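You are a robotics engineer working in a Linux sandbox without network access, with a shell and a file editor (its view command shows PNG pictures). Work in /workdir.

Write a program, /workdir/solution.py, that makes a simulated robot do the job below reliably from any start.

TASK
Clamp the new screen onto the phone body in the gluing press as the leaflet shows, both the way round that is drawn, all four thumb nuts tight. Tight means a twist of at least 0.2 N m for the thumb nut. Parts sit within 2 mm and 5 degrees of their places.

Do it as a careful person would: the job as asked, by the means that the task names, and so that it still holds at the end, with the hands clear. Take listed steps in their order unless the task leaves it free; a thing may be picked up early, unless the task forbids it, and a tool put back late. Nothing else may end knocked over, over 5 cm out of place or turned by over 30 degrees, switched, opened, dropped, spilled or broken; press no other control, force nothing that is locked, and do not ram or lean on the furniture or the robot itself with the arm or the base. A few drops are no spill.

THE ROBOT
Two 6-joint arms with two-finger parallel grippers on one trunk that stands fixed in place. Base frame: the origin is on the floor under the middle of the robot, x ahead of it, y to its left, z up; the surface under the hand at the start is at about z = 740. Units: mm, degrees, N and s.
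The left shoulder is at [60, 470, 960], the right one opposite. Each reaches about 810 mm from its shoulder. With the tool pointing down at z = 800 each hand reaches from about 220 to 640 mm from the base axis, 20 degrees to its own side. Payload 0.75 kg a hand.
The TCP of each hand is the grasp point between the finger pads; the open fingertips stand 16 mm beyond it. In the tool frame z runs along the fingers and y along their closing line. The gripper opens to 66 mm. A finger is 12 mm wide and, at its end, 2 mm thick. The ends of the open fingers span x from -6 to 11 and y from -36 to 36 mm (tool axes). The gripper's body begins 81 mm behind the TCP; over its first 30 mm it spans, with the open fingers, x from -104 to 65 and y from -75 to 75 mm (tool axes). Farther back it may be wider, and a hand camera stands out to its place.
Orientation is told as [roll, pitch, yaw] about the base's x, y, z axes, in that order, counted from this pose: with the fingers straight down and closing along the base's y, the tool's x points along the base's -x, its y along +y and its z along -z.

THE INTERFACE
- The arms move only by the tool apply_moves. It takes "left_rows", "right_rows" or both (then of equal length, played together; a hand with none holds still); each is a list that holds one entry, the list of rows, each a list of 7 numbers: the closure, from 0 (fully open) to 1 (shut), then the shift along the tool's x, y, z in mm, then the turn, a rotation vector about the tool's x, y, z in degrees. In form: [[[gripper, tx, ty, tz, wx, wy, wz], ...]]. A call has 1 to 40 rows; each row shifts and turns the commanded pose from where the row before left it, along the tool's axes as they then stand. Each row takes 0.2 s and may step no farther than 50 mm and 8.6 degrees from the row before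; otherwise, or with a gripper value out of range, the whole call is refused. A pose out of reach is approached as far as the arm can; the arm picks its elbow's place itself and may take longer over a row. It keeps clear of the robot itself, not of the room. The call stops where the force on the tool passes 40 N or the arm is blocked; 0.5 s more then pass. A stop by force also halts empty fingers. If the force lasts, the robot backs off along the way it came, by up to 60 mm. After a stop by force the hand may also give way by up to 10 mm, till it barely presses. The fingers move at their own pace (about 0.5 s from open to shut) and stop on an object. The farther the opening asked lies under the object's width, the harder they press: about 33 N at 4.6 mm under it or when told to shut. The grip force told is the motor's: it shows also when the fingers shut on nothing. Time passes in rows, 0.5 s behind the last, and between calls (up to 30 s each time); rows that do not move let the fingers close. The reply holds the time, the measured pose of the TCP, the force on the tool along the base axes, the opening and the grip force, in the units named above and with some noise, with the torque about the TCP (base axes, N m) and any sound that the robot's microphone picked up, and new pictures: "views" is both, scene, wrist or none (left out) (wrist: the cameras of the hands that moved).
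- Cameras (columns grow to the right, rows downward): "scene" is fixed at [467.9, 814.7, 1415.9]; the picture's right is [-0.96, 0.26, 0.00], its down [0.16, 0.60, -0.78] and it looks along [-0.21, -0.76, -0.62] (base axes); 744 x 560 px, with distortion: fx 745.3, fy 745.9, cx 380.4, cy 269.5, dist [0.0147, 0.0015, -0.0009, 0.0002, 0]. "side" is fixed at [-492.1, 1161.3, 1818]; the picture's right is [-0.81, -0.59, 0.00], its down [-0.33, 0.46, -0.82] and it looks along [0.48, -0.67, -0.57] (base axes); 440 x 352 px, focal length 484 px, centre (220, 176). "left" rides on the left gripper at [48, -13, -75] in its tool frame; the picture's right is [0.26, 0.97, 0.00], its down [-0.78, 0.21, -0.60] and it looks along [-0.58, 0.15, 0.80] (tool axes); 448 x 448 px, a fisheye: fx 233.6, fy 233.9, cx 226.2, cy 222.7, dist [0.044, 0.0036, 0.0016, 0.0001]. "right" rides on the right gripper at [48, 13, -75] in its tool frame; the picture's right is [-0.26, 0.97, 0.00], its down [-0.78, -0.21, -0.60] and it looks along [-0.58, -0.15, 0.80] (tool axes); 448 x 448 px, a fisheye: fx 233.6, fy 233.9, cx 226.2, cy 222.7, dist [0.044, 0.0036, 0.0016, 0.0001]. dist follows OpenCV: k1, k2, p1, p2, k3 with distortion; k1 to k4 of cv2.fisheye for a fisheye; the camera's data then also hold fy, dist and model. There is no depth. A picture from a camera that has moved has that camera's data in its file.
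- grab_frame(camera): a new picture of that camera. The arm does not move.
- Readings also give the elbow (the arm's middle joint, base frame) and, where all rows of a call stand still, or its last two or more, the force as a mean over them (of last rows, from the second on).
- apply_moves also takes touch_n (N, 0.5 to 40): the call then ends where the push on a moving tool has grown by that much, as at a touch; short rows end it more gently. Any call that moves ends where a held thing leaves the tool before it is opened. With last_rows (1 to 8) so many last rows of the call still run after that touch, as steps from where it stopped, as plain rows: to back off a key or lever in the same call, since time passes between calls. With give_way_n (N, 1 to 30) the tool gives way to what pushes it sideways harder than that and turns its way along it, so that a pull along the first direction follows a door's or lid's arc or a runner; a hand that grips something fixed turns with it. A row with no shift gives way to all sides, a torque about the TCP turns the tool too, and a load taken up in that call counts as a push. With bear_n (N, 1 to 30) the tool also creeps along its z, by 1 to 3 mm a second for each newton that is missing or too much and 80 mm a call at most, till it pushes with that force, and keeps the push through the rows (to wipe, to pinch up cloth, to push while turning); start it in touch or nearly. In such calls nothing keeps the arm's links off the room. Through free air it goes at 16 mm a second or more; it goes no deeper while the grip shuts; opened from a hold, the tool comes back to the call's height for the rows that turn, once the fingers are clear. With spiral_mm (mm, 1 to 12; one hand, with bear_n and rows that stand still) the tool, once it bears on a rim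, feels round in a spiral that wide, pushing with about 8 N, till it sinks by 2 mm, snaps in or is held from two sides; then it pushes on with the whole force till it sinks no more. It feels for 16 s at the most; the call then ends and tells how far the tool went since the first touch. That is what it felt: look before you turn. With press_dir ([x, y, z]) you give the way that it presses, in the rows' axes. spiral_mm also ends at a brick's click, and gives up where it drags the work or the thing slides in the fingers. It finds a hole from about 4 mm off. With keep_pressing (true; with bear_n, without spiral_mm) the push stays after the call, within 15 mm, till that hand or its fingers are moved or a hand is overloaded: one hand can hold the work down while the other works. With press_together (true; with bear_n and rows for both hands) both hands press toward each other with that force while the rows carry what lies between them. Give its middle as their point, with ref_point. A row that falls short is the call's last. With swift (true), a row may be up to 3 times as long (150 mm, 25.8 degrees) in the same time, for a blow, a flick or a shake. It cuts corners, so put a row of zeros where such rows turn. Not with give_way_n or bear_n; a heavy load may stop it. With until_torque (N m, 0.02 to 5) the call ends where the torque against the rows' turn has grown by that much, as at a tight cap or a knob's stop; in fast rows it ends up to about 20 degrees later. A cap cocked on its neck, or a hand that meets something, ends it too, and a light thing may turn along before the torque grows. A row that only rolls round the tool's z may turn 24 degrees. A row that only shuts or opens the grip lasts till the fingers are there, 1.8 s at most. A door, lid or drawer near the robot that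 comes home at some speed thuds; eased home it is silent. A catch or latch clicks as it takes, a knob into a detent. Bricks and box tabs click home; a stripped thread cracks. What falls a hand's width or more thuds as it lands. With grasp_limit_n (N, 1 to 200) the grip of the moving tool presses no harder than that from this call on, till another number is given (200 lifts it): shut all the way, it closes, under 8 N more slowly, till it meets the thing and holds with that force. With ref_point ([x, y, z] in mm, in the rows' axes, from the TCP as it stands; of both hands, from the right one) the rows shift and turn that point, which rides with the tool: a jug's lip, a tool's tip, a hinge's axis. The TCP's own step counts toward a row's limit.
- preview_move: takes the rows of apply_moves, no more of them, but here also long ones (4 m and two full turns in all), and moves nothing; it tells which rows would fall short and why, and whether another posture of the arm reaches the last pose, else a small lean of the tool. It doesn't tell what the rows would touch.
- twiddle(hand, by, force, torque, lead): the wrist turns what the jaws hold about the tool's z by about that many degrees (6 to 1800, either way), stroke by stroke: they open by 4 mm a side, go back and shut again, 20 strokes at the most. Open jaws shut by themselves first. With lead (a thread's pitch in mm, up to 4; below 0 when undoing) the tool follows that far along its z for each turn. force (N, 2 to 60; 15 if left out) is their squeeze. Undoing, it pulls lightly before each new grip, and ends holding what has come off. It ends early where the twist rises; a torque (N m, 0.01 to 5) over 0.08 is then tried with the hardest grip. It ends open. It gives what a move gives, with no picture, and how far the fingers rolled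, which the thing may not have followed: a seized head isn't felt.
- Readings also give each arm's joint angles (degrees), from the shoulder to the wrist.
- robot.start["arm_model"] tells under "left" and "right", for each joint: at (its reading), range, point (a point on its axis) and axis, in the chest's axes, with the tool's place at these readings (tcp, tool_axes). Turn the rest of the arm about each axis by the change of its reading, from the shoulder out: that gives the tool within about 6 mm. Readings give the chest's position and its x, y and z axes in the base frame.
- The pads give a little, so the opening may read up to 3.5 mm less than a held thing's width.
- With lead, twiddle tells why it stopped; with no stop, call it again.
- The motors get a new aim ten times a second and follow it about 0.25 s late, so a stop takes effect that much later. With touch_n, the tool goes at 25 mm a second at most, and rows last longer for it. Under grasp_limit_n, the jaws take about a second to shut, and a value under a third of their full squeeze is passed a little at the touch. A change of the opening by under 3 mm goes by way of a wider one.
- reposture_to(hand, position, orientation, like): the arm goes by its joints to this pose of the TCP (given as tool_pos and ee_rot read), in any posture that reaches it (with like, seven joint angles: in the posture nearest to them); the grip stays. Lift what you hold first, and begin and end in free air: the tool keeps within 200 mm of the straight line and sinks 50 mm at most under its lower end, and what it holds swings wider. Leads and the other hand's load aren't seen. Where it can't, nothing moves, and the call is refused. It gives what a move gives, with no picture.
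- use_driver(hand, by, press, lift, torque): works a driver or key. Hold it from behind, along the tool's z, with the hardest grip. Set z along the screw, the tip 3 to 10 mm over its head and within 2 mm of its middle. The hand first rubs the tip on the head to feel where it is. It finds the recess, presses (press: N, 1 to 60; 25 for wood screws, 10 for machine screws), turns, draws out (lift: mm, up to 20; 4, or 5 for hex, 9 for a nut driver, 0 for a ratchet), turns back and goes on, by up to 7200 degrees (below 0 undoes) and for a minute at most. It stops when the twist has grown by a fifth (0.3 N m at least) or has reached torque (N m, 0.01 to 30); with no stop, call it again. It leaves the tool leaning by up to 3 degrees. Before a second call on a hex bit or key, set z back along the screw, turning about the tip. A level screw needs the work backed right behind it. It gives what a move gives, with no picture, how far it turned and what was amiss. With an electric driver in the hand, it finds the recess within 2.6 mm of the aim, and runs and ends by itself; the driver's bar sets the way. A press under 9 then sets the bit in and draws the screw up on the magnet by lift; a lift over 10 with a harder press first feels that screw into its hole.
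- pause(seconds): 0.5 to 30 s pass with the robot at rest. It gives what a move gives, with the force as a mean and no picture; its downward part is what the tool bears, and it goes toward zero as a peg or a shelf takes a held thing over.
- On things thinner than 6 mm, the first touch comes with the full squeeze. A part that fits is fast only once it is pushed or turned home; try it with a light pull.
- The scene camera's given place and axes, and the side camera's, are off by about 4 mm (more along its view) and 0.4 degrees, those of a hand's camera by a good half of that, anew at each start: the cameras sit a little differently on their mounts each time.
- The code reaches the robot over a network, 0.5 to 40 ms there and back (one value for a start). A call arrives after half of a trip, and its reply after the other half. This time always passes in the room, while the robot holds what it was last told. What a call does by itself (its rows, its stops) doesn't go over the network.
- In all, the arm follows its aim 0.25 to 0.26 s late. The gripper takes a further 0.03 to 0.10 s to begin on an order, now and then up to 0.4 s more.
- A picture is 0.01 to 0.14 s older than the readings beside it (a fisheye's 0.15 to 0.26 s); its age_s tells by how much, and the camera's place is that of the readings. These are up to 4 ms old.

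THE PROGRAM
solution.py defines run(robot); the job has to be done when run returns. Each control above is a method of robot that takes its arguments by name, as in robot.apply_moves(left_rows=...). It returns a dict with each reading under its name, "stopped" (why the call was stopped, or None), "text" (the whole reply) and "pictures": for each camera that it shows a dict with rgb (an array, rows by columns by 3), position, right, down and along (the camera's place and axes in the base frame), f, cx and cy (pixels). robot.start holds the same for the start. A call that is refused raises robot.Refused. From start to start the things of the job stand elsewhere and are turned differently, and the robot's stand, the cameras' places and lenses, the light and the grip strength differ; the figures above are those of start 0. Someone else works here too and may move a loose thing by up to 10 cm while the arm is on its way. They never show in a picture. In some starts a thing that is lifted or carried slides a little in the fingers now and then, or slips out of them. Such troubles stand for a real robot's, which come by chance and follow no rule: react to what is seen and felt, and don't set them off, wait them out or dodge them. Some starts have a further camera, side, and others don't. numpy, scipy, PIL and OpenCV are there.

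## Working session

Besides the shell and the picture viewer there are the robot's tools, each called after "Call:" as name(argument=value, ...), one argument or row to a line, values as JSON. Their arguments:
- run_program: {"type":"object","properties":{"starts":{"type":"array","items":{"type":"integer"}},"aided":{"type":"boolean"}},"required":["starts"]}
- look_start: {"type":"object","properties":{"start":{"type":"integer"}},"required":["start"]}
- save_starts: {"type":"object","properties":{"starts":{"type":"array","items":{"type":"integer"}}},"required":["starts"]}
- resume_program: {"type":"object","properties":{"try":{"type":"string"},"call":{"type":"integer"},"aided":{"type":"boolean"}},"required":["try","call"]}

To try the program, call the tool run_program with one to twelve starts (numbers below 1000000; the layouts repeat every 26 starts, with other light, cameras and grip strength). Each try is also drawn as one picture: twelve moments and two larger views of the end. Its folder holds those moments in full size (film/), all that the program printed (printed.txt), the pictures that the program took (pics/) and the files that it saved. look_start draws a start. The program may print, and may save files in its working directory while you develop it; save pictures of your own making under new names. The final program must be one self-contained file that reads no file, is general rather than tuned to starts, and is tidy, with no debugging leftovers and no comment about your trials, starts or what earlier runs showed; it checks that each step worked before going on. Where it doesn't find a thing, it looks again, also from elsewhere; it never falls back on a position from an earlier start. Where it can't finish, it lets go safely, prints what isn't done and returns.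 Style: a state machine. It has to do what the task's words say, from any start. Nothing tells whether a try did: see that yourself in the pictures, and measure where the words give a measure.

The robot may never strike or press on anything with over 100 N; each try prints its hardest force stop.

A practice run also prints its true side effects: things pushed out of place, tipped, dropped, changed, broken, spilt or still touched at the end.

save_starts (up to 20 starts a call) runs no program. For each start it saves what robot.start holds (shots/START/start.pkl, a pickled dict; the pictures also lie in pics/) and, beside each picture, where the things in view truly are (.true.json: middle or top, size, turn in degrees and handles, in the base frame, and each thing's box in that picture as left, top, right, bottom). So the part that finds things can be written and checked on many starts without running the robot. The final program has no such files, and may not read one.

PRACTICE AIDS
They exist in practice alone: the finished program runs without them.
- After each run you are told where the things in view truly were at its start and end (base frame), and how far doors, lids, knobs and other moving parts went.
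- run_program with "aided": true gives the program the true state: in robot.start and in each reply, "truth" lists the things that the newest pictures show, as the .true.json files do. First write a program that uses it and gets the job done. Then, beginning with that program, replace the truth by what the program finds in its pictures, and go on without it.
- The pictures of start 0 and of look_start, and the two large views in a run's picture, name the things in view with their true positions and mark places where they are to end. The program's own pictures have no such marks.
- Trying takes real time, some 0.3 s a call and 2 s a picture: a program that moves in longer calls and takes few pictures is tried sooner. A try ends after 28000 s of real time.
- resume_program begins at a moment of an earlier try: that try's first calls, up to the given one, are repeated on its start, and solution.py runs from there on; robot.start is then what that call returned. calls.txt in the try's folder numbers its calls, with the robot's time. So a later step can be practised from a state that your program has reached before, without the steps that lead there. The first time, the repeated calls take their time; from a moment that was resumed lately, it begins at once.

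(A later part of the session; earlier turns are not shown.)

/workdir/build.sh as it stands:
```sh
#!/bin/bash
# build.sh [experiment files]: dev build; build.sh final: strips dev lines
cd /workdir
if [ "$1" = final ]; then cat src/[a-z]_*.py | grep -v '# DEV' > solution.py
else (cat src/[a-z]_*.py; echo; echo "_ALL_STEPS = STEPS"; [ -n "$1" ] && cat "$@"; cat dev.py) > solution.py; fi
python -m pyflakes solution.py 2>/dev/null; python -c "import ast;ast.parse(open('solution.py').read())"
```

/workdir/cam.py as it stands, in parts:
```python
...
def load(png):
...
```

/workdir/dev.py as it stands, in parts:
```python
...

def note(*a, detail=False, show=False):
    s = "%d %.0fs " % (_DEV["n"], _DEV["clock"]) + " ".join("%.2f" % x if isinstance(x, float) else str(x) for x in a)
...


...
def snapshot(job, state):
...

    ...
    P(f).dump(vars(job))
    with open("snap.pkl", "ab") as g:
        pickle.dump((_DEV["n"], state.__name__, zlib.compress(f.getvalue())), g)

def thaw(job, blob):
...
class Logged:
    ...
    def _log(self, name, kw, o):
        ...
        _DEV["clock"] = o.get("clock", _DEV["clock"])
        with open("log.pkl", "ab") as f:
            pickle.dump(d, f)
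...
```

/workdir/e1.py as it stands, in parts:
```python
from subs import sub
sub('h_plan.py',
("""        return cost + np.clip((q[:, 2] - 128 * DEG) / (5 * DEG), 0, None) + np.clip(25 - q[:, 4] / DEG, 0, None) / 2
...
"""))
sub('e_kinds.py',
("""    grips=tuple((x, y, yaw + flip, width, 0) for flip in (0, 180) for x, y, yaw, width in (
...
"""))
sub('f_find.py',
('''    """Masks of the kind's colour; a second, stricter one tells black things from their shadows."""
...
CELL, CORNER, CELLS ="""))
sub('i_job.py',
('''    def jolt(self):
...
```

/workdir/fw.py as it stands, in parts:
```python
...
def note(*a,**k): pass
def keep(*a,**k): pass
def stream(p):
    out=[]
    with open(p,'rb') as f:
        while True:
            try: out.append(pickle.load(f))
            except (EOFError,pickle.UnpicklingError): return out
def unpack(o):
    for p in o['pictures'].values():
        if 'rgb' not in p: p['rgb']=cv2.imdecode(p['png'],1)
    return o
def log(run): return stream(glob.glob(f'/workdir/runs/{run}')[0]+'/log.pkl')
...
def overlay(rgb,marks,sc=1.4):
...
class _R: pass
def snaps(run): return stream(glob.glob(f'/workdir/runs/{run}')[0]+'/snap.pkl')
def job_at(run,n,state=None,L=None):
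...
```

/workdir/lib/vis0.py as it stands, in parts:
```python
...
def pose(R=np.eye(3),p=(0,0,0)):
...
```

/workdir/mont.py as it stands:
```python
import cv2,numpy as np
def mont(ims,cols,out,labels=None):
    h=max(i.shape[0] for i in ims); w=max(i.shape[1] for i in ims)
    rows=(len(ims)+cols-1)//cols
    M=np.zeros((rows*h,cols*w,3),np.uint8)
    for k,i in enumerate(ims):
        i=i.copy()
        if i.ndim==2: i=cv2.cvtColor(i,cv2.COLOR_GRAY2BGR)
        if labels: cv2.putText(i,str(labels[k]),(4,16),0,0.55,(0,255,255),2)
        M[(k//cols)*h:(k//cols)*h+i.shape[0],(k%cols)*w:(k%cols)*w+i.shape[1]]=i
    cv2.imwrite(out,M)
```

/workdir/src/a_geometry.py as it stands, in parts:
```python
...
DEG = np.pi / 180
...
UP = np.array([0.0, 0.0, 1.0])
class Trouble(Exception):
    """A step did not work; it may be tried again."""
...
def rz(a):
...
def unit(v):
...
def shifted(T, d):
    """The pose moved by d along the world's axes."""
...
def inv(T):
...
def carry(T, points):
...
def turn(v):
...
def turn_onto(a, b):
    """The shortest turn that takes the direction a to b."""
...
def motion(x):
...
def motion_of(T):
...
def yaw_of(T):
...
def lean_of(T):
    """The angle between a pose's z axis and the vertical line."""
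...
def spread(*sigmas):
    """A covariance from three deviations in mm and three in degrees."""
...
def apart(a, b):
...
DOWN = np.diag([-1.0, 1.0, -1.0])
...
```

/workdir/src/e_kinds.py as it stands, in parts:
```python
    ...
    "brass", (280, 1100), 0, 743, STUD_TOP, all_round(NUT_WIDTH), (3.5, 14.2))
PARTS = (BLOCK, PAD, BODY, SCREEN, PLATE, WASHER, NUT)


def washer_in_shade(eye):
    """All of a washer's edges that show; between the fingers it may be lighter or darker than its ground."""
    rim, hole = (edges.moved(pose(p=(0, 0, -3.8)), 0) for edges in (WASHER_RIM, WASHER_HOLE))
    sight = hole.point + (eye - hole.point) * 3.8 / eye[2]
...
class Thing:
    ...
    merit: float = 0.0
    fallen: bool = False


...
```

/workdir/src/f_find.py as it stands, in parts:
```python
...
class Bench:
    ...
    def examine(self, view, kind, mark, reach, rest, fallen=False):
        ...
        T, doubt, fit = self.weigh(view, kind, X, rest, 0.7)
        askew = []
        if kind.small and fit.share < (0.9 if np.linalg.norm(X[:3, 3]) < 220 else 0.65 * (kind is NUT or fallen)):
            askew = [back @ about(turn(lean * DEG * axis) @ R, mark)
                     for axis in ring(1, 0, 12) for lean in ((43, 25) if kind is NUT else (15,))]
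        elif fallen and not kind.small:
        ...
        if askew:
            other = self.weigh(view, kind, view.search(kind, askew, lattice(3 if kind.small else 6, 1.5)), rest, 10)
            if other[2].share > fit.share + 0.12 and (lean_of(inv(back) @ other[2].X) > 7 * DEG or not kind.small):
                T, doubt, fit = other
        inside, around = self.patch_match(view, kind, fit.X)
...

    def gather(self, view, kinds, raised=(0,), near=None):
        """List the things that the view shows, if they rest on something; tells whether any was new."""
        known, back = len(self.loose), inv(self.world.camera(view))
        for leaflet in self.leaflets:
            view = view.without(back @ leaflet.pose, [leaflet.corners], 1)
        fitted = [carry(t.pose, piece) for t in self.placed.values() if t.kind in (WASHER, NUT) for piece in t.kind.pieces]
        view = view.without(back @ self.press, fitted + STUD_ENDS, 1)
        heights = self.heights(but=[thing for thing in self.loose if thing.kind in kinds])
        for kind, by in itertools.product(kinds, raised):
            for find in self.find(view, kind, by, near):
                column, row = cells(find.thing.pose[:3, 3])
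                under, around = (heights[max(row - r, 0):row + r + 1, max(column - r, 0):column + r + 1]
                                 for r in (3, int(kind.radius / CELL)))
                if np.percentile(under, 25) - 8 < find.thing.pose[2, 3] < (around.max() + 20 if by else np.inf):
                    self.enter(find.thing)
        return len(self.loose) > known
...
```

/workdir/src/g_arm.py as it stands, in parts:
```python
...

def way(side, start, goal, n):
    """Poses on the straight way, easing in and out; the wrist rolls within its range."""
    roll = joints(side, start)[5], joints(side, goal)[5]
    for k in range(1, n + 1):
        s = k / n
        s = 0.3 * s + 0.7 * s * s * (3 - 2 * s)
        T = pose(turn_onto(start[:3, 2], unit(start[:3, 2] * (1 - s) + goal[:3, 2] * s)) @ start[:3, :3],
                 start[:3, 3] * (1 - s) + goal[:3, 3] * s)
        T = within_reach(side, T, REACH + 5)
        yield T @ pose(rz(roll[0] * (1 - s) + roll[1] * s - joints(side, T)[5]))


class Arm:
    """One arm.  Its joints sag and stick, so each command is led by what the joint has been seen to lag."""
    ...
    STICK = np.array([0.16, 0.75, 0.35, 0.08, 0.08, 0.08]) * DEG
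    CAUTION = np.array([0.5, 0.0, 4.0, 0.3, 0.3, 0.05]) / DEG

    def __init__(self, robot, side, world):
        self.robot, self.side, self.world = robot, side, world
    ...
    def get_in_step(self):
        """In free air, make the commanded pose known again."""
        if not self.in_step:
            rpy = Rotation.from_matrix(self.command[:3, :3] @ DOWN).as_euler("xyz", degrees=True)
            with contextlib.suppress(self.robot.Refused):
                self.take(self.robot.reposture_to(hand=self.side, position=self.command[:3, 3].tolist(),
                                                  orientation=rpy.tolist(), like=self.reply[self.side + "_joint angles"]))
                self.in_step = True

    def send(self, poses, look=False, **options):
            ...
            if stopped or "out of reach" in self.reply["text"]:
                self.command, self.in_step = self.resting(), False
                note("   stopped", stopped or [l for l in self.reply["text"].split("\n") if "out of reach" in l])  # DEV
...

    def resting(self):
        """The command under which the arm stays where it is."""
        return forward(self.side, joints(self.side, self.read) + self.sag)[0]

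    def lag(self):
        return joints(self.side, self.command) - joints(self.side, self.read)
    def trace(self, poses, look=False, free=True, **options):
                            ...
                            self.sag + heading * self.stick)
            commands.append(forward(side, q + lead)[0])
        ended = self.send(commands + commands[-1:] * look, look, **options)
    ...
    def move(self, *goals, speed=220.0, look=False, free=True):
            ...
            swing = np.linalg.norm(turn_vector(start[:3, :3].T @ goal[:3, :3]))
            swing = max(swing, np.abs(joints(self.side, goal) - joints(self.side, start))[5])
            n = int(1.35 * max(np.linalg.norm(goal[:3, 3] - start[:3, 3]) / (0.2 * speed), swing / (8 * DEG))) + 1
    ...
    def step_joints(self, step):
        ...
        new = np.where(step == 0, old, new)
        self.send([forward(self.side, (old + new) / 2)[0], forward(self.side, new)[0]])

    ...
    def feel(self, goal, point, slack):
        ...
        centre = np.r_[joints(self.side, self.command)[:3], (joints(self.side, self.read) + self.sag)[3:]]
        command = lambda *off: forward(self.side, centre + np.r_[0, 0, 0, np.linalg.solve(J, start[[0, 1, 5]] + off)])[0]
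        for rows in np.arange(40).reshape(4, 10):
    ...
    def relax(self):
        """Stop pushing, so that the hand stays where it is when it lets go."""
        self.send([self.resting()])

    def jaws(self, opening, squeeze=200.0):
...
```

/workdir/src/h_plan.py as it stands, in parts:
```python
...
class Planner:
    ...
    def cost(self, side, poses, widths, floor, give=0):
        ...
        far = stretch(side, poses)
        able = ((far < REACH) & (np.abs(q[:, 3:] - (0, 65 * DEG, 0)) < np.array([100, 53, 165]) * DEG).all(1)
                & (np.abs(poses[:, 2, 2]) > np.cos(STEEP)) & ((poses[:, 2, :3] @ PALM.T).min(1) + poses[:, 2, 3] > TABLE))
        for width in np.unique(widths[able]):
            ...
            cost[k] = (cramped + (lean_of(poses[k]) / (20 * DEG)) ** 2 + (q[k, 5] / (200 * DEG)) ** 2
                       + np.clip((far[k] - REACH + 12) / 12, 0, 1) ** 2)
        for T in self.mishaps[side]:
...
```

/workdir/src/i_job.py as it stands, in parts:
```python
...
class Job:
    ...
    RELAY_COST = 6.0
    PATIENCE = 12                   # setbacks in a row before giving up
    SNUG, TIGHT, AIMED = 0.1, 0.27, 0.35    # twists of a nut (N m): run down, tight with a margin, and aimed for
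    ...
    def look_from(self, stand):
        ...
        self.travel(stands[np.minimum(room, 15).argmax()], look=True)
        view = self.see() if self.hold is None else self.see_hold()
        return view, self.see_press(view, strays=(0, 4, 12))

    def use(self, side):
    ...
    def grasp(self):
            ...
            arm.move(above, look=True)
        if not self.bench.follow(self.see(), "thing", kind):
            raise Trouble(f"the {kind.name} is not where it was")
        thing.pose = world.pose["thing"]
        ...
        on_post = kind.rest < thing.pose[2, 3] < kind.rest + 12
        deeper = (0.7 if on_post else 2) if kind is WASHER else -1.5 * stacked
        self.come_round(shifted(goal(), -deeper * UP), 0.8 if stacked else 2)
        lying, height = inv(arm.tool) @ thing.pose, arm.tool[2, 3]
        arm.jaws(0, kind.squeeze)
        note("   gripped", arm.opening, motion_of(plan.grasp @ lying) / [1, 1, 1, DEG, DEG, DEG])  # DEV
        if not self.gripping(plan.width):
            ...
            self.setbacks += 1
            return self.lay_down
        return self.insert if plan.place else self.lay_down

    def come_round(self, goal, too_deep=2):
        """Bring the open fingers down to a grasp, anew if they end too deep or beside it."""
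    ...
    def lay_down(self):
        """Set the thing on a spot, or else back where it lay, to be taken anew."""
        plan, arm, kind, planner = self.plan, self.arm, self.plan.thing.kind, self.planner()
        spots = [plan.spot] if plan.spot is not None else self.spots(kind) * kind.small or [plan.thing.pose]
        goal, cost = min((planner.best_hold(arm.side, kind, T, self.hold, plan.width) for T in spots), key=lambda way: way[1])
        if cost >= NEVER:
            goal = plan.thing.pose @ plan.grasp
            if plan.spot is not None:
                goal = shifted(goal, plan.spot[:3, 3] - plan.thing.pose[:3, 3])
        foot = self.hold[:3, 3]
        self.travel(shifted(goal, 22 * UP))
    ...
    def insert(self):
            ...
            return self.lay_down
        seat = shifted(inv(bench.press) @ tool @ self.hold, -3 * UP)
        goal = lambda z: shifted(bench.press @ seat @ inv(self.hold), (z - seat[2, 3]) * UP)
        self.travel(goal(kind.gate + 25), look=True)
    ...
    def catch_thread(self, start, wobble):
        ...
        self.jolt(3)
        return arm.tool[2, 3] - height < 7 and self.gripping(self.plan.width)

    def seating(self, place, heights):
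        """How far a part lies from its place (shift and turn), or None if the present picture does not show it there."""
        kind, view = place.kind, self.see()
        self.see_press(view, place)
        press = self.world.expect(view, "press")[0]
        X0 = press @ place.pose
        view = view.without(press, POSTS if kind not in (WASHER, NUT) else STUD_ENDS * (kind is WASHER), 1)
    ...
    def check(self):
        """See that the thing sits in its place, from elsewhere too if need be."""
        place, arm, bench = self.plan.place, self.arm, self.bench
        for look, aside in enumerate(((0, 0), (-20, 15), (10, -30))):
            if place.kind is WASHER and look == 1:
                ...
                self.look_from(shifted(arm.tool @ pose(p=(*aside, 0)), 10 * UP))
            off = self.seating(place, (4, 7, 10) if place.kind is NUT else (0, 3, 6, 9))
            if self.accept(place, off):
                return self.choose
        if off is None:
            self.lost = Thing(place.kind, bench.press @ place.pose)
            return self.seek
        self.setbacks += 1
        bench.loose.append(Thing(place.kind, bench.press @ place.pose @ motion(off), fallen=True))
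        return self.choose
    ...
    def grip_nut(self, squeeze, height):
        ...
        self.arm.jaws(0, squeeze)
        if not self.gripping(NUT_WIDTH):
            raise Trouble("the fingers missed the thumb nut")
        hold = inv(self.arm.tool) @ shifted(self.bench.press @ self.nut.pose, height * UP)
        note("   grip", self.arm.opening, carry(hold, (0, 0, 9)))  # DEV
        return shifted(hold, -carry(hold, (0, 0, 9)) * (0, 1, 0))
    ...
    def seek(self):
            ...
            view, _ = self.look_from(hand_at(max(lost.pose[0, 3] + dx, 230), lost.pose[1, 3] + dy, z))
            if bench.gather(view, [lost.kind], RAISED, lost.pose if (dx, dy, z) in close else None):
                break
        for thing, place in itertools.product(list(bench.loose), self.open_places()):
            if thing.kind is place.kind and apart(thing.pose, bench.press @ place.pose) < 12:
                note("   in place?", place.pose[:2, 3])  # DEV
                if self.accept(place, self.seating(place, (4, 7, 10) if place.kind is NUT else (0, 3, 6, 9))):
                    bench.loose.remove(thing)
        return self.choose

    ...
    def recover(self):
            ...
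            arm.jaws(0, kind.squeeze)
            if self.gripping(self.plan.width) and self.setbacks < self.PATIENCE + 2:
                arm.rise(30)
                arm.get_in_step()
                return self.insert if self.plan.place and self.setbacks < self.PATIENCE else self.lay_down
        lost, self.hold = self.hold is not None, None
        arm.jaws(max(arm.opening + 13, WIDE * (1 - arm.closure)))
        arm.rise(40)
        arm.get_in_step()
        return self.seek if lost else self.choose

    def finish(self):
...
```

```bash
cd /workdir && cat > e5.py <<'EOF'
from subs import sub
sub('g_arm.py',
('''def way(side, start, goal, n):
    """Poses on the straight way, easing in and out; the wrist rolls within its range."""
    roll = joints(side, start)[5], joints(side, goal)[5]
    for k in range(1, n + 1):
        s = k / n
        s = 0.3 * s + 0.7 * s * s * (3 - 2 * s)
        T = pose(turn_onto(start[:3, 2], unit(start[:3, 2] * (1 - s) + goal[:3, 2] * s)) @ start[:3, :3],
                 start[:3, 3] * (1 - s) + goal[:3, 3] * s)
        T = within_reach(side, T, REACH + 5)
        yield T @ pose(rz(roll[0] * (1 - s) + roll[1] * s - joints(side, T)[5]))
''','''def way(side, start, goal, n):
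    """Poses that ease in and out along the straight way, or by the joints where the wrist would come near to flipping."""
    s = np.arange(1, n + 1) / n
    s = 0.3 * s + 0.7 * s * s * (3 - 2 * s)
    by_joints = joints(side, start) + np.outer(s, joints(side, goal) - joints(side, start))
    poses = []
    for part, q in zip(s, by_joints):
        T = pose(turn_onto(start[:3, 2], unit(start[:3, 2] * (1 - part) + goal[:3, 2] * part)) @ start[:3, :3],
                 start[:3, 3] * (1 - part) + goal[:3, 3] * part)
        T = within_reach(side, T, REACH + 5)
        poses.append(T @ pose(rz(q[5] - joints(side, T)[5])))
    return poses if joints(side, np.array(poses))[:, 4].min() > 10 * DEG else [forward(side, q)[0] for q in by_joints]
'''),
('''    CAUTION = np.array([0.5, 0.0, 4.0, 0.3, 0.3, 0.05]) / DEG
''','''    CAUTION = np.array([0.5, 0.0, 4.0, 0.3, 0.3, 0.05]) / DEG
    ENDS = np.array([174, 69.5, 177, 173, 125, 173]) * DEG
'''),
('''        """In free air, make the commanded pose known again."""
        if not self.in_step:
            rpy = Rotation.from_matrix(self.command[:3, :3] @ DOWN).as_euler("xyz", degrees=True)
            with contextlib.suppress(self.robot.Refused):
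                self.take(self.robot.reposture_to(hand=self.side, position=self.command[:3, 3].tolist(),
                                                  orientation=rpy.tolist(), like=self.reply[self.side + "_joint angles"]))
                self.in_step = True
''','''        """In free air, make the commanded pose and the posture known again."""
        if not self.in_step:
            rpy = Rotation.from_matrix(self.command[:3, :3] @ DOWN).as_euler("xyz", degrees=True)
            posture = np.insert(joints(self.side, self.command), 2, 0) / DEG
            with contextlib.suppress(self.robot.Refused):
                self.take(self.robot.reposture_to(hand=self.side, position=self.command[:3, 3].tolist(),
                                                  orientation=rpy.tolist(), like=posture.tolist()))
                self.in_step = True
'''),
('''    def resting(self):
        """The command under which the arm stays where it is."""
        return forward(self.side, joints(self.side, self.read) + self.sag)[0]

''','''    def posed(self, q):
        """The command for these joint angles, kept short of their ends."""
        return forward(self.side, np.clip(q, -self.ENDS, self.ENDS))[0]

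'''),
('''self.command, self.in_step = self.resting(), False''','''self.command, self.in_step = self.posed(joints(self.side, self.read) + self.sag), False'''),
('''commands.append(forward(side, q + lead)[0])''','''commands.append(self.posed(q + lead))'''),
('''np.abs(joints(self.side, goal) - joints(self.side, start))[5])''','''*np.abs(joints(self.side, goal) - joints(self.side, start))[3:])'''),
('''self.send([forward(self.side, (old + new) / 2)[0], forward(self.side, new)[0]])''','''self.send([self.posed((old + new) / 2), self.posed(new)])'''),
('''forward(self.side, centre + np.r_[0, 0, 0, np.linalg.solve(J, start[[0, 1, 5]] + off)])[0]''','''self.posed(centre + np.r_[0, 0, 0, np.linalg.solve(J, start[[0, 1, 5]] + off)])'''),
('''        """Stop pushing, so that the hand stays where it is when it lets go."""
        self.send([self.resting()])
''','''        """Stop pushing, no more than the hand needs to stay where it is when it lets go."""
        off, play = self.lag() - self.sag, self.stick + np.array([0.15, 0.8, 0.8, 0.3, 0.3, 0.3]) * DEG
        if (np.abs(off) > play).any():
            self.send([self.posed(joints(self.side, self.read) + self.sag + np.clip(off, -play, play))])
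'''))
sub('h_plan.py',
('''        able = ((far < REACH) & (np.abs(q[:, 3:] - (0, 65 * DEG, 0)) < np.array([100, 53, 165]) * DEG).all(1)
''','''        able = ((far < REACH) & (np.abs(q / DEG - (0, 0, 90, 0, 65, 0)) < (170, 69.5, 85, 100, 53, 165)).all(1)
'''),
('''np.clip((far[k] - REACH + 12) / 12, 0, 1) ** 2)''','''np.clip((far[k] - REACH + 20) / 12, 0, 2) ** 2)'''))
sub('f_find.py',
('''for lean in ((43, 25) if kind is NUT else (15,))]''','''for lean in {NUT: (43, 25), WASHER: (45, 30, 15)}.get(kind, (15,))]'''),
('''    def gather(self, view, kinds, raised=(0,), near=None):
        """List the things that the view shows, if they rest on something; tells whether any was new."""
''','''    def gather(self, view, kinds, raised=(0,), near=None, close=False):
        """List the things that the view shows, if they rest on something; tells whether any was new.

        With near, only things round that pose count; from close by, they are also sought by their edges alone.
        """
'''),
('''        fitted = [carry(t.pose, piece) for t in self.placed.values() if t.kind in (WASHER, NUT) for piece in t.kind.pieces]
        view = view.without(back @ self.press, fitted + STUD_ENDS, 1)
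''','''        fitted = [carry(t.pose, piece) for t in self.placed.values() if t.kind in {WASHER, NUT} & set(kinds)
                  for piece in t.kind.pieces]
        view = view.without(back @ self.press, fitted + STUD_ENDS * (WASHER in kinds), 1)
'''),
('''            for find in self.find(view, kind, by, near):
                column, row''','''            for find in self.find(view, kind, by, near if close else None):
                column, row'''),
('''                if np.percentile(under, 25) - 8 < find.thing.pose[2, 3] < (around.max() + 20 if by else np.inf):
''','''                rests = np.percentile(under, 25) - 8 < find.thing.pose[2, 3] < (around.max() + 20 if by else np.inf)
                if rests and (near is None or apart(find.thing.pose, near) < 160):
'''))
sub('e_kinds.py',
('''    fallen: bool = False
''','''    fallen: bool = False        # it may lie askew, and higher than usual
    misplaced: bool = False     # it is in the press, and was seen not to sit right
'''))
sub('i_job.py',
('''PATIENCE = 12 ''','''PATIENCE = 16 '''),
('''        view = self.see()
        find = bench.locate(view, thing)
''','''        for place in self.open_places():
            if apart(thing.pose, bench.press @ place.pose) < 12 and not thing.misplaced and self.accept(place, self.seating(place)):
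                bench.loose.remove(thing)
                return self.choose
        view = self.see()
        find = bench.locate(view, thing)
'''),
('''(0.7 if on_post else 2) if kind is WASHER''','''(-0.3 if on_post else 2) if kind is WASHER'''),
('''        arm.jaws(0, kind.squeeze)
        note("   gripped"''','''        if kind is WASHER:
            arm.jaws(0, 6)
        arm.jaws(0, kind.squeeze)
        note("   gripped"'''),
('''        spots = [plan.spot] if plan.spot is not None else self.spots(kind) * kind.small or [plan.thing.pose]
        goal, cost = min((planner.best_hold(arm.side, kind, T, self.hold, plan.width) for T in spots), key=lambda way: way[1])
        if cost >= NEVER:
            goal = plan.thing.pose @ plan.grasp
            if plan.spot is not None:
                goal = shifted(goal, plan.spot[:3, 3] - plan.thing.pose[:3, 3])
        foot''','''        lay = plan.thing.pose
        level = pose(rz(yaw_of(lay)), lay[:3, 3])
        spots = [(plan.spot, 0)] * (plan.spot is not None) + [(T, 10) for T in self.spots(kind) * kind.small] + [(level, 40)]
        ways = [(lay @ plan.grasp, NEVER)]
        for (T, extra), (hold, aslant) in itertools.product(spots, ((self.hold, 0), (inv(lay @ plan.grasp) @ level, 15))):
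            goal, cost = planner.best_hold(arm.side, kind, T, hold, plan.width)
            ways.append((goal, cost + extra + aslant))
        goal = min(ways, key=lambda way: way[1])[0]
        foot'''),
('''        """Set the thing on a spot, or else back where it lay, to be taken anew."""''',
 '''        """Set the thing on a spot or else back where it lay, level or else aslant as it lay, to be taken anew."""'''),
('''        seat = shifted(inv(bench.press) @ tool @ self.hold, -3 * UP)
''','''        seat, planned = shifted(inv(bench.press) @ tool @ self.hold, -3 * UP), self.hold
'''),
('''                return self.lay_down
            stray =''','''                return self.lay_down
            if np.linalg.norm(motion_of(inv(planned) @ self.hold)[3:5]) > 12 * DEG:
                break
            stray ='''),
('''        return arm.tool[2, 3] - height < 7 and self.gripping(self.plan.width)
''','''        if not self.gripping(NUT_WIDTH):
            raise Trouble("the thumb nut has left the fingers")
        return arm.tool[2, 3] - height < 7
'''),
('''    def seating(self, place, heights):''','''    def seating(self, place, heights=None):'''),
('''        kind, view = place.kind, self.see()
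        self.see_press(view, place)
''','''        kind, view = place.kind, self.see()
        heights = heights or ((4, 7, 10) if kind is NUT else (0, 3, 6, 9))
        self.see_press(view, place)
'''),
('''        place, arm, bench = self.plan.place, self.arm, self.bench
        for look''','''        place, arm, bench, seen = self.plan.place, self.arm, self.bench, None
        for look'''),
('''            off = self.seating(place, (4, 7, 10) if place.kind is NUT else (0, 3, 6, 9))
            if self.accept(place, off):
                return self.choose
        if off is None:
''','''            off = self.seating(place)
            if self.accept(place, off):
                return self.choose
            seen = seen if off is None and not place.kind.small else off
        if seen is None:
'''),
('''motion(off), fallen=True))''','''motion(seen), fallen=True, misplaced=True))'''),
('''RAISED, lost.pose if (dx, dy, z) in close else None):
                break
        for thing, place in itertools.product(list(bench.loose), self.open_places()):
            if thing.kind is place.kind and apart(thing.pose, bench.press @ place.pose) < 12:
                note("   in place?", place.pose[:2, 3])  # DEV
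                if self.accept(place, self.seating(place, (4, 7, 10) if place.kind is NUT else (0, 3, 6, 9))):
                    bench.loose.remove(thing)
''','''RAISED, lost.pose, (dx, dy, z) in close):
                break
'''),
('''            if self.gripping(self.plan.width) and self.setbacks < self.PATIENCE + 2:
                arm.rise(30)
                arm.get_in_step()
                return''','''            if self.gripping(self.plan.width) and self.setbacks < self.PATIENCE + 2:
                self.come_clear(30)
                return'''),
('''        arm.rise(40)
        arm.get_in_step()
        return self.seek if lost else self.choose
''','''        self.come_clear(40)
        if lost and self.plan.place and apart(self.lost.pose, self.bench.press @ self.plan.place.pose) < 8:
            return self.check
        return self.seek if lost else self.choose

    def come_clear(self, height):
        with contextlib.suppress(Trouble):
            self.arm.rise(min(height, max(960 - self.arm.tool[2, 3], 0)))
        self.arm.get_in_step()
'''))
EOF
python e5.py && ./build.sh && grep -n "resting" src/*.py; cat > t102.py <<'EOF'
exec(open('fw.py').read())
run='020_start4';L=log(run)
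for n in (385,415,417,421,425,433,437):
    J=job_at(run,n,'approach',L);J.arm=J.arms['right'];J.arm.take(unpack(L[n]));v=J.see();t0=time.time()
    f=J.bench.locate(v,J.plan.thing)
    print(n,J.plan.thing.fallen,f and (f.thing.pose[:3,3],round(lean_of(f.thing.pose)/DEG),f.thing.pose[:3,2],round(f.fit.share,2),f.fit.count,round(f.inside,2)),'%.1fs'%(time.time()-t0))
# the way of start 15
run='020_start15';L=log(run);J=job_at(run,550,'approach',L);a=J.arms['right'];a.take(unpack(L[550]))
goal=shifted(J.plan.thing.pose@J.plan.grasp,50*UP);st=a.tool
for g in J.planner().route('right',st,goal,hand_points(40)):
    W=way('right',st,g,8);st=g
    for T in W: print(T[:3,3].round(),(joints('right',T)/DEG).round(),round(lean_of(T)/DEG))
EOF
python t102.py
```

```text
385 False None 0.2s
415 True None 0.1s
417 False None 0.1s
421 False None 0.1s
425 False None 0.1s
433 True None 0.1s
437 True (array([ 336.74, -217.99,  752.57]), 31, array([ 0.39, -0.34,  0.86]), np.float64(0.85), 41, np.float64(0.1)) 0.0s
[447.  62. 844.] [  57.   45.   86. -143.   18.  149.] 64
[447.  62. 856.] [  57.   44.   86. -140.   17.  144.] 64
[447.  62. 872.] [  57.   42.   86. -136.   15.  137.] 64
[447.  62. 890.] [  57.   40.   86. -130.   14.  130.] 64
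[447.  62. 908.] [  57.   38.   86. -122.   13.  122.] 64
[447.  62. 924.] [  57.   36.   85. -113.   12.  115.] 64
[447.  62. 936.] [  57.   35.   85. -105.   11.  110.] 64
[447.  62. 944.] [  57.   34.   84. -100.   11.  107.] 64
[495.  38. 958.] [ 54.  35.  80. -94.  16. 100.] 66
[565. -18. 974.] [ 49.  38.  74. -82.  26.  87.] 67
[ 628. -101.  978.] [ 43.  41.  65. -67.  38.  71.] 63
[ 661. -189.  967.] [ 36.  44.  55. -50.  52.  53.] 53
[ 667. -257.  949.] [ 28.  47.  45. -33.  66.  35.] 39
[ 658. -296.  939.] [ 22.  50.  37. -18.  78.  19.] 24
[ 647. -317.  939.] [17. 53. 30. -7. 88.  6.] 12
[ 639. -326.  944.] [14. 54. 26.  0. 93. -1.] 7
[ 640. -326.  935.] [14. 53. 29.  0. 91. -1.] 7
[ 640. -326.  919.] [14. 53. 33.  0. 87. -1.] 7
[ 641. -326.  899.] [14. 53. 37.  0. 84. -1.] 7
[ 642. -325.  878.] [14. 53. 40.  0. 80. -1.] 7
[ 643. -325.  856.] [14. 54. 42.  0. 77. -1.] 7
[ 644. -325.  836.] [14. 55. 44.  0. 74. -1.] 7
[ 644. -325.  820.] [14. 57. 44.  0. 72. -1.] 7
[ 644. -325.  812.] [14. 57. 45.  0. 71. -1.] 7
```

```bash
cd /workdir && cat > t103.py <<'EOF'
exec(open('fw.py').read())
run='020_start4';L=log(run);ims=[]
SOLID=replace(WASHER,shapes=(Shape([prism(ring(10,0,32),3.8)],2,(-0.2,0.3,-0.1),[WASHER_HOLE]),))
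for n in (385,415,421,433,437,438):
    J=job_at(run,n,'approach',L);J.arm=J.arms['right'];J.arm.take(unpack(L[n]));v=J.see();B=J.bench
    back=inv(J.world.camera(v));mark=carry(J.plan.thing.pose,WASHER.mark);out=[]
    for name,kind,ew in (('flat',WASHER,0),('solid',SOLID,0),('shade',washer_in_shade,1)):
        v.either_way=bool(ew);t0=time.time()
        st=[back@pose(turn(lean*DEG*axis),mark-turn(lean*DEG*axis)@WASHER.mark) for axis in ring(1,0,12) for lean in (45,30,15)]
        X=v.search(kind,st,lattice(9,1.5));T=inv(back)@X;T[2,3]=751
        J.world.suppose('thing',T,spread(15,15,5,10,10,.01));X0,S,_=J.world.expect(v,'thing');fit=v.fit(kind,X0,S,X,(4,3,2,2));T=inv(back)@fit.X
        out.append('%s %.2f %d %s %d'%(name,fit.share,fit.count,T[:3,2].round(1),lean_of(T)/DEG))
        ims.append(overlay(v.lens['rgb'],[(*fit.debug[:2],'')],4)[None][0]);c=(fit.debug[0].mean(0)*4).astype(int);ims[-1]=cv2.copyMakeBorder(ims[-1],110,110,110,110,0)[c[1]:c[1]+220,c[0]:c[0]+220]
    print(n,*out,sep=' | ')
cv2.imwrite('v/s.png',np.vstack([np.hstack(ims[k::3]) for k in range(3)]))
EOF
python t103.py; sed -n '/^class Shape/,/^def drawn/p' src/c_shapes.py
```

```text
385 | flat 0.56 27 [ 0.4 -0.3  0.9] 30 | solid 0.25 13 [-0.4  0.4  0.8] 32 | shade 0.58 36 [ 0.4 -0.4  0.8] 35
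415 | flat 0.67 32 [ 0.5 -0.2  0.8] 32 | solid 0.98 51 [ 0.6 -0.4  0.7] 43 | shade 0.91 59 [ 0.6 -0.4  0.7] 45
421 | flat 0.67 32 [ 0.5 -0.2  0.8] 35 | solid 0.94 49 [ 0.6 -0.4  0.7] 44 | shade 0.90 60 [ 0.6 -0.4  0.7] 45
433 | flat 0.73 35 [ 0.4 -0.3  0.9] 31 | solid 1.00 52 [ 0.6 -0.4  0.7] 44 | shade 0.64 42 [ 0.4 -0.3  0.9] 31
437 | flat 0.85 41 [ 0.4 -0.3  0.9] 31 | solid 0.92 48 [ 0.5 -0.2  0.8] 36 | shade 0.83 43 [ 0.3 -0.3  0.9] 29
438 | flat 0.79 38 [ 0.4 -0.4  0.8] 33 | solid 1.00 52 [ 0.6 -0.4  0.7] 44 | shade 0.94 62 [ 0.6 -0.4  0.7] 45
class Shape:
    """A thing made of convex pieces, with marks on its top faces; its origin is on its underside."""

    def __init__(self, pieces, gap, step, marks=()):
        self.pieces = [np.asarray(piece, float) for piece in pieces]
        self.marks = list(marks)
        self.planes = [planes_of(piece) for piece in self.pieces]
        edges, faces, owner = [], [], []
        for k, piece in enumerate(self.pieces):
            hull = ConvexHull(piece)
            for i, neighbours in enumerate(hull.neighbors):
                for corner, j in enumerate(neighbours):
                    n1, n2 = hull.equations[i, :3], hull.equations[j, :3]
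                    if i < j and n1 @ n2 < 0.999:
                        a, b = piece[np.delete(hull.simplices[i], corner)]
                        points = stations(a, b, gap)
                        edges.append(Edges.of(points, unit(b - a), unit(n1 + n2), step))
                        faces += [(n1, n2)] * len(points)
                        owner += [k] * len(points)
        self.edges, self.faces, self.owner = Edges.join(edges), np.array(faces), np.array(owner)

    def __call__(self, eye):
        """The outline and the marks as seen from eye."""
        facing = (self.faces * (eye - self.edges.point)[:, None]).sum(2) > 0
        rim = facing[:, 0] != facing[:, 1]
        edges, owner = self.edges[rim], self.owner[rim]
        sight = unit(eye - edges.point)
        beside = edges.point + 0.5 * unit(edges.outward - sight * (sight * edges.outward).sum(1)[:, None])
        clear = np.ones(len(owner), bool)
        for k, planes in enumerate(self.planes if len(self.planes) > 1 else ()):
            clear &= np.isinf(crossing(planes, beside, eye)) | (owner == k)
        return Edges.join([edges[clear]] + [mark[unit(eye - mark.point)[:, 2] > 0.3] for mark in self.marks])


def finger_outline(opening):
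    """The fingers' outline where it stands against the room, in the tool's frame."""
    lines = (((-2.55, 0.34, 13.0), (-25.05, 6.52, -50.0), 2.5, (-1, -1, 0)),
             ((7.0, 0.05, 16.7), (-2.0, -0.05, 16.15), 1.1, (0, -1, 1)),
             ((15.67, 18.14, -20.0), (9.18, 4.67, 12.0), 1.7, (1, 1, 1)))
    parts = []
    for s in (1, -1):
        for a, b, gap, outward in lines:
            a, b = (np.add(v, (0, opening / 2, 0)) * (1, s, 1) for v in (a, b))
            parts.append(Edges.of(stations(a, b, gap), unit(b - a), np.multiply(outward, (1, s, 1)), (0.4, 0, 0)))
    return flat(*parts)
```

View /workdir/v/s.png

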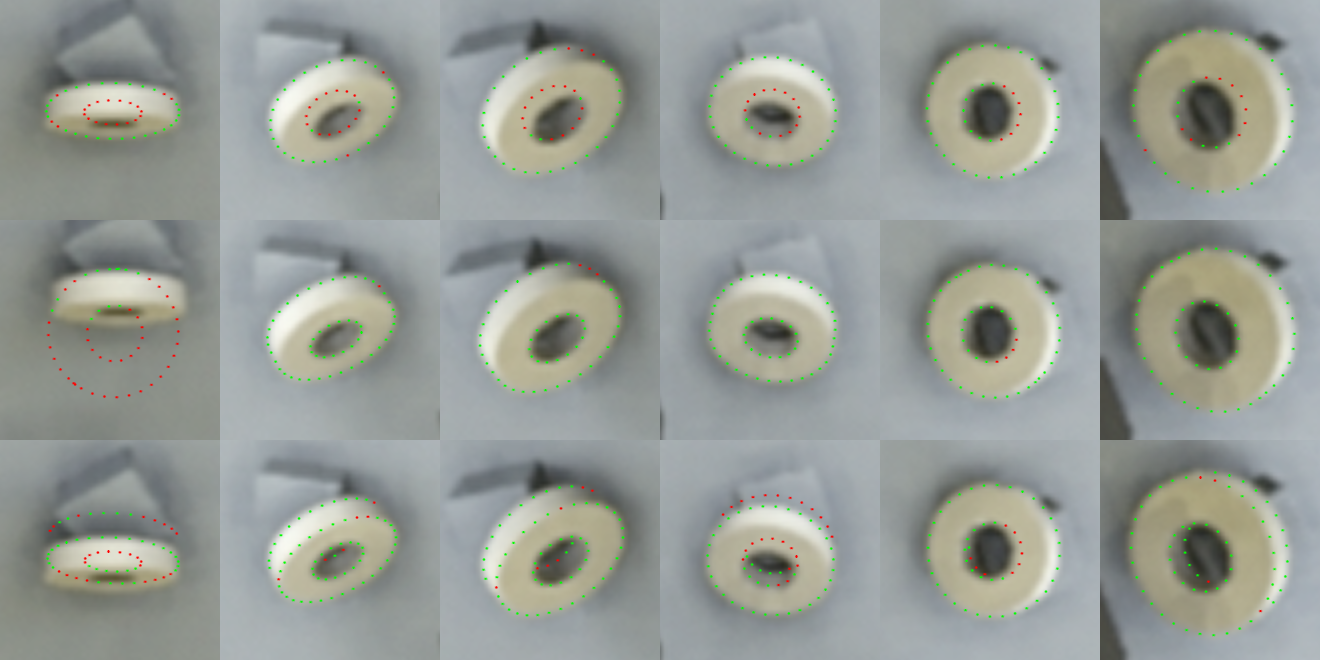

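```bash
cd /workdir && cat > e6.py <<'EOF'
from subs import sub
sub('e_kinds.py',
('''PARTS = (BLOCK, PAD, BODY, SCREEN, PLATE, WASHER, NUT)
''','''PARTS = (BLOCK, PAD, BODY, SCREEN, PLATE, WASHER, NUT)

# A tipped washer's side is as bright as its face, so that its whole outline shows.
TIPPED_WASHER = replace(WASHER, shapes=(Shape([prism(ring(10, 0, 32), 3.8)], 2, (-0.2, 0.3, -0.1), [WASHER_HOLE]),))
TIPPED = 20 * DEG
'''))
sub('f_find.py',
('''        askew = []
''','''        askew = []
        model, least, reach = (TIPPED_WASHER, TIPPED, 7.5) if kind is WASHER else (kind, 7 * DEG, 3) if kind.small else (kind, 0, 6)
'''),
('''{NUT: (43, 25), WASHER: (45, 30, 15)}''','''{NUT: (43, 25), WASHER: (45, 30)}'''),
('''            other = self.weigh(view, kind, view.search(kind, askew, lattice(3 if kind.small else 6, 1.5)), rest, 10)
            if other[2].share > fit.share + 0.12 and (lean_of(inv(back) @ other[2].X) > 7 * DEG or not kind.small):
''','''            other = self.weigh(view, model, view.search(model, askew, lattice(reach, 1.5)), rest, 10)
            if other[2].share > fit.share + 0.12 and lean_of(inv(back) @ other[2].X) >= least:
'''))
sub('i_job.py',
('''        if not self.bench.follow(self.see(), "thing", kind):
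''','''        tipped = kind is WASHER and lean_of(thing.pose) > TIPPED
        if not self.bench.follow(self.see(), "thing", TIPPED_WASHER if tipped else kind):
'''))
EOF
python e6.py && ./build.sh && python t102.py | head -7
cat > t104.py <<'EOF'
exec(open('fw.py').read())
# all washer approach views: leans found
out=[]
for f in sorted(glob.glob('runs/01[89]*/log.pkl')+glob.glob('runs/02*/log.pkl')):
    run=f[5:-8]
    if not os.path.exists(f'runs/{run}/snap.pkl') or run[:3]=='018': continue
    Ls=open(f'runs/{run}/notes.txt').read().split('\n');L=log(run)
    for a,b in zip(Ls,Ls[1:]):
        if 'found off' in a and 'plan washer' in b:
            n=int(a.split()[0]);J=job_at(run,n-1,'approach',L);J.arm=J.arms[J.plan.side];J.arm.take(unpack(L[n]))
            fd=J.bench.locate(J.see(),J.plan.thing);out.append(fd and (round(lean_of(fd.thing.pose)/DEG),round(float(fd.fit.share),2)))
print(out)
EOF
python t104.py
```

```text
385 False (array([ 339.28, -219.41,  749.65]), 42, array([ 0.55, -0.38,  0.74]), np.float64(1.0), 36, np.float64(0.65)) 0.0s
415 True (array([ 336.47, -218.85,  751.74]), 44, array([ 0.57, -0.39,  0.72]), np.float64(0.98), 51, np.float64(0.29)) 0.0s
417 False (array([ 337.48, -217.97,  749.52]), 43, array([ 0.56, -0.4 ,  0.73]), np.float64(0.96), 50, np.float64(0.36)) 0.0s
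421 False (array([ 336.81, -217.91,  753.  ]), 44, array([ 0.57, -0.4 ,  0.72]), np.float64(0.94), 49, np.float64(0.18)) 0.0s
425 False (array([ 337.21, -218.24,  751.85]), 44, array([ 0.63, -0.3 ,  0.72]), np.float64(0.98), 51, np.float64(0.11)) 0.0s
433 True (array([ 336.12, -217.22,  751.38]), 44, array([ 0.57, -0.4 ,  0.72]), np.float64(1.0), 52, np.float64(0.2)) 0.0s
437 True (array([ 336.57, -217.71,  751.57]), 36, array([ 0.55, -0.24,  0.8 ]), np.float64(0.92), 48, np.float64(0.09)) 0.0s
[(0, 1.0), (0, 1.0), (0, 1.0), (0, 0.98), (0, 0.98), (0, 1.0), (0, 0.98), (0, 1.0), (0, 1.0), (0, 1.0), (0, 1.0), (0, 1.0), (0, 1.0), (0, 1.0), (0, 1.0), (0, 1.0), (0, 1.0), (0, 0.94), (0, 1.0), (0, 1.0), (0, 0.96), (36, 0.92)]
```

```bash
cd /workdir && python - <<'EOF'
s=open('dev.py').read()
s=s.replace('''def note(*a, detail''','''def _part(name):
    k = 0
    while os.path.exists(name + (str(k) if k else "")) and os.path.getsize(name + (str(k) if k else "")) > 30e6:
        k += 1
    return name + (str(k) if k else "")


def note(*a, detail''',1).replace('open("snap.pkl", "ab")','open(_part("snap.pkl"), "ab")').replace('open("log.pkl", "ab")','open(_part("log.pkl"), "ab")')
open('dev.py','w').write(s)
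s=open('fw.py').read()
a=s.index('def stream');b=s.index('def unpack')
s=s[:a]+'''def stream(p):
    out=[]
    for q in sorted(glob.glob(p+'*')):
        with open(q,'rb') as f:
            while True:
                try: out.append(pickle.load(f))
                except (EOFError,pickle.UnpicklingError): break
    return out
'''+s[b:]
open('fw.py','w').write(s)
EOF
cat > t105.py <<'EOF'
exec(open('fw.py').read())
class Stop(Exception): pass
for run in ('020_start4','020_start15','020_start14'):
    L=log('020_start4')[:1]
    for s in snaps(run):
        if s[1]!='lay_down': continue
        r=_R();r.start=unpack(L[0]);J=Job(r);thaw(J,s[2])
        def tr(g,look=False): print(run,s[0],J.plan.thing.kind.name,(g@J.hold)[:3,3].round(),'spot',None if J.plan.spot is None else J.plan.spot[:3,3].round(),'thing lean %.0f tool lean %.0f'%(lean_of(g@J.hold)/DEG,lean_of(g)/DEG),'%.1fs'%(time.time()-t0));raise Stop
        J.travel=tr;t0=time.time()
        try: J.lay_down()
        except Stop: pass
EOF
python t105.py; ./build.sh; rm -rf /tmp/src_v7; cp -r src /tmp/src_v7
```

```text
020_start4 41 corner block [335. -44. 769.] spot [335. -44. 747.] thing lean 0 tool lean 0 0.0s
020_start4 84 corner block [335. -44. 769.] spot [335. -44. 747.] thing lean 0 tool lean 15 0.0s
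020_start4 332 washer [341. 100. 762.] spot None thing lean 0 tool lean 28 0.0s
020_start15 101 corner block [333.  31. 770.] spot [333.  31. 748.] thing lean 0 tool lean 1 0.0s
020_start15 164 phone body [356. 236. 775.] spot [356. 236. 753.] thing lean 0 tool lean 0 0.0s
020_start15 387 washer [339.  35. 761.] spot [339.  35. 739.] thing lean 1 tool lean 2 0.0s
020_start14 44 corner block [417. -44. 770.] spot [417. -44. 748.] thing lean 1 tool lean 22 0.0s
020_start14 108 corner block [417. -44. 770.] spot None thing lean 1 tool lean 33 0.0s
020_start14 184 phone body [397. 278. 775.] spot [397. 278. 753.] thing lean 0 tool lean 0 0.0s
020_start14 405 washer [421. -40. 762.] spot [421. -40. 740.] thing lean 0 tool lean 1 0.0s
020_start14 473 washer [421. -40. 762.] spot [421. -40. 740.] thing lean 0 tool lean 4 0.0s
020_start14 892 thumb nut [421. -40. 762.] spot [421. -40. 740.] thing lean 0 tool lean 2 0.0s
020_start14 1108 thumb nut [421. -40. 762.] spot [421. -40. 740.] thing lean 0 tool lean 0 0.0s
```

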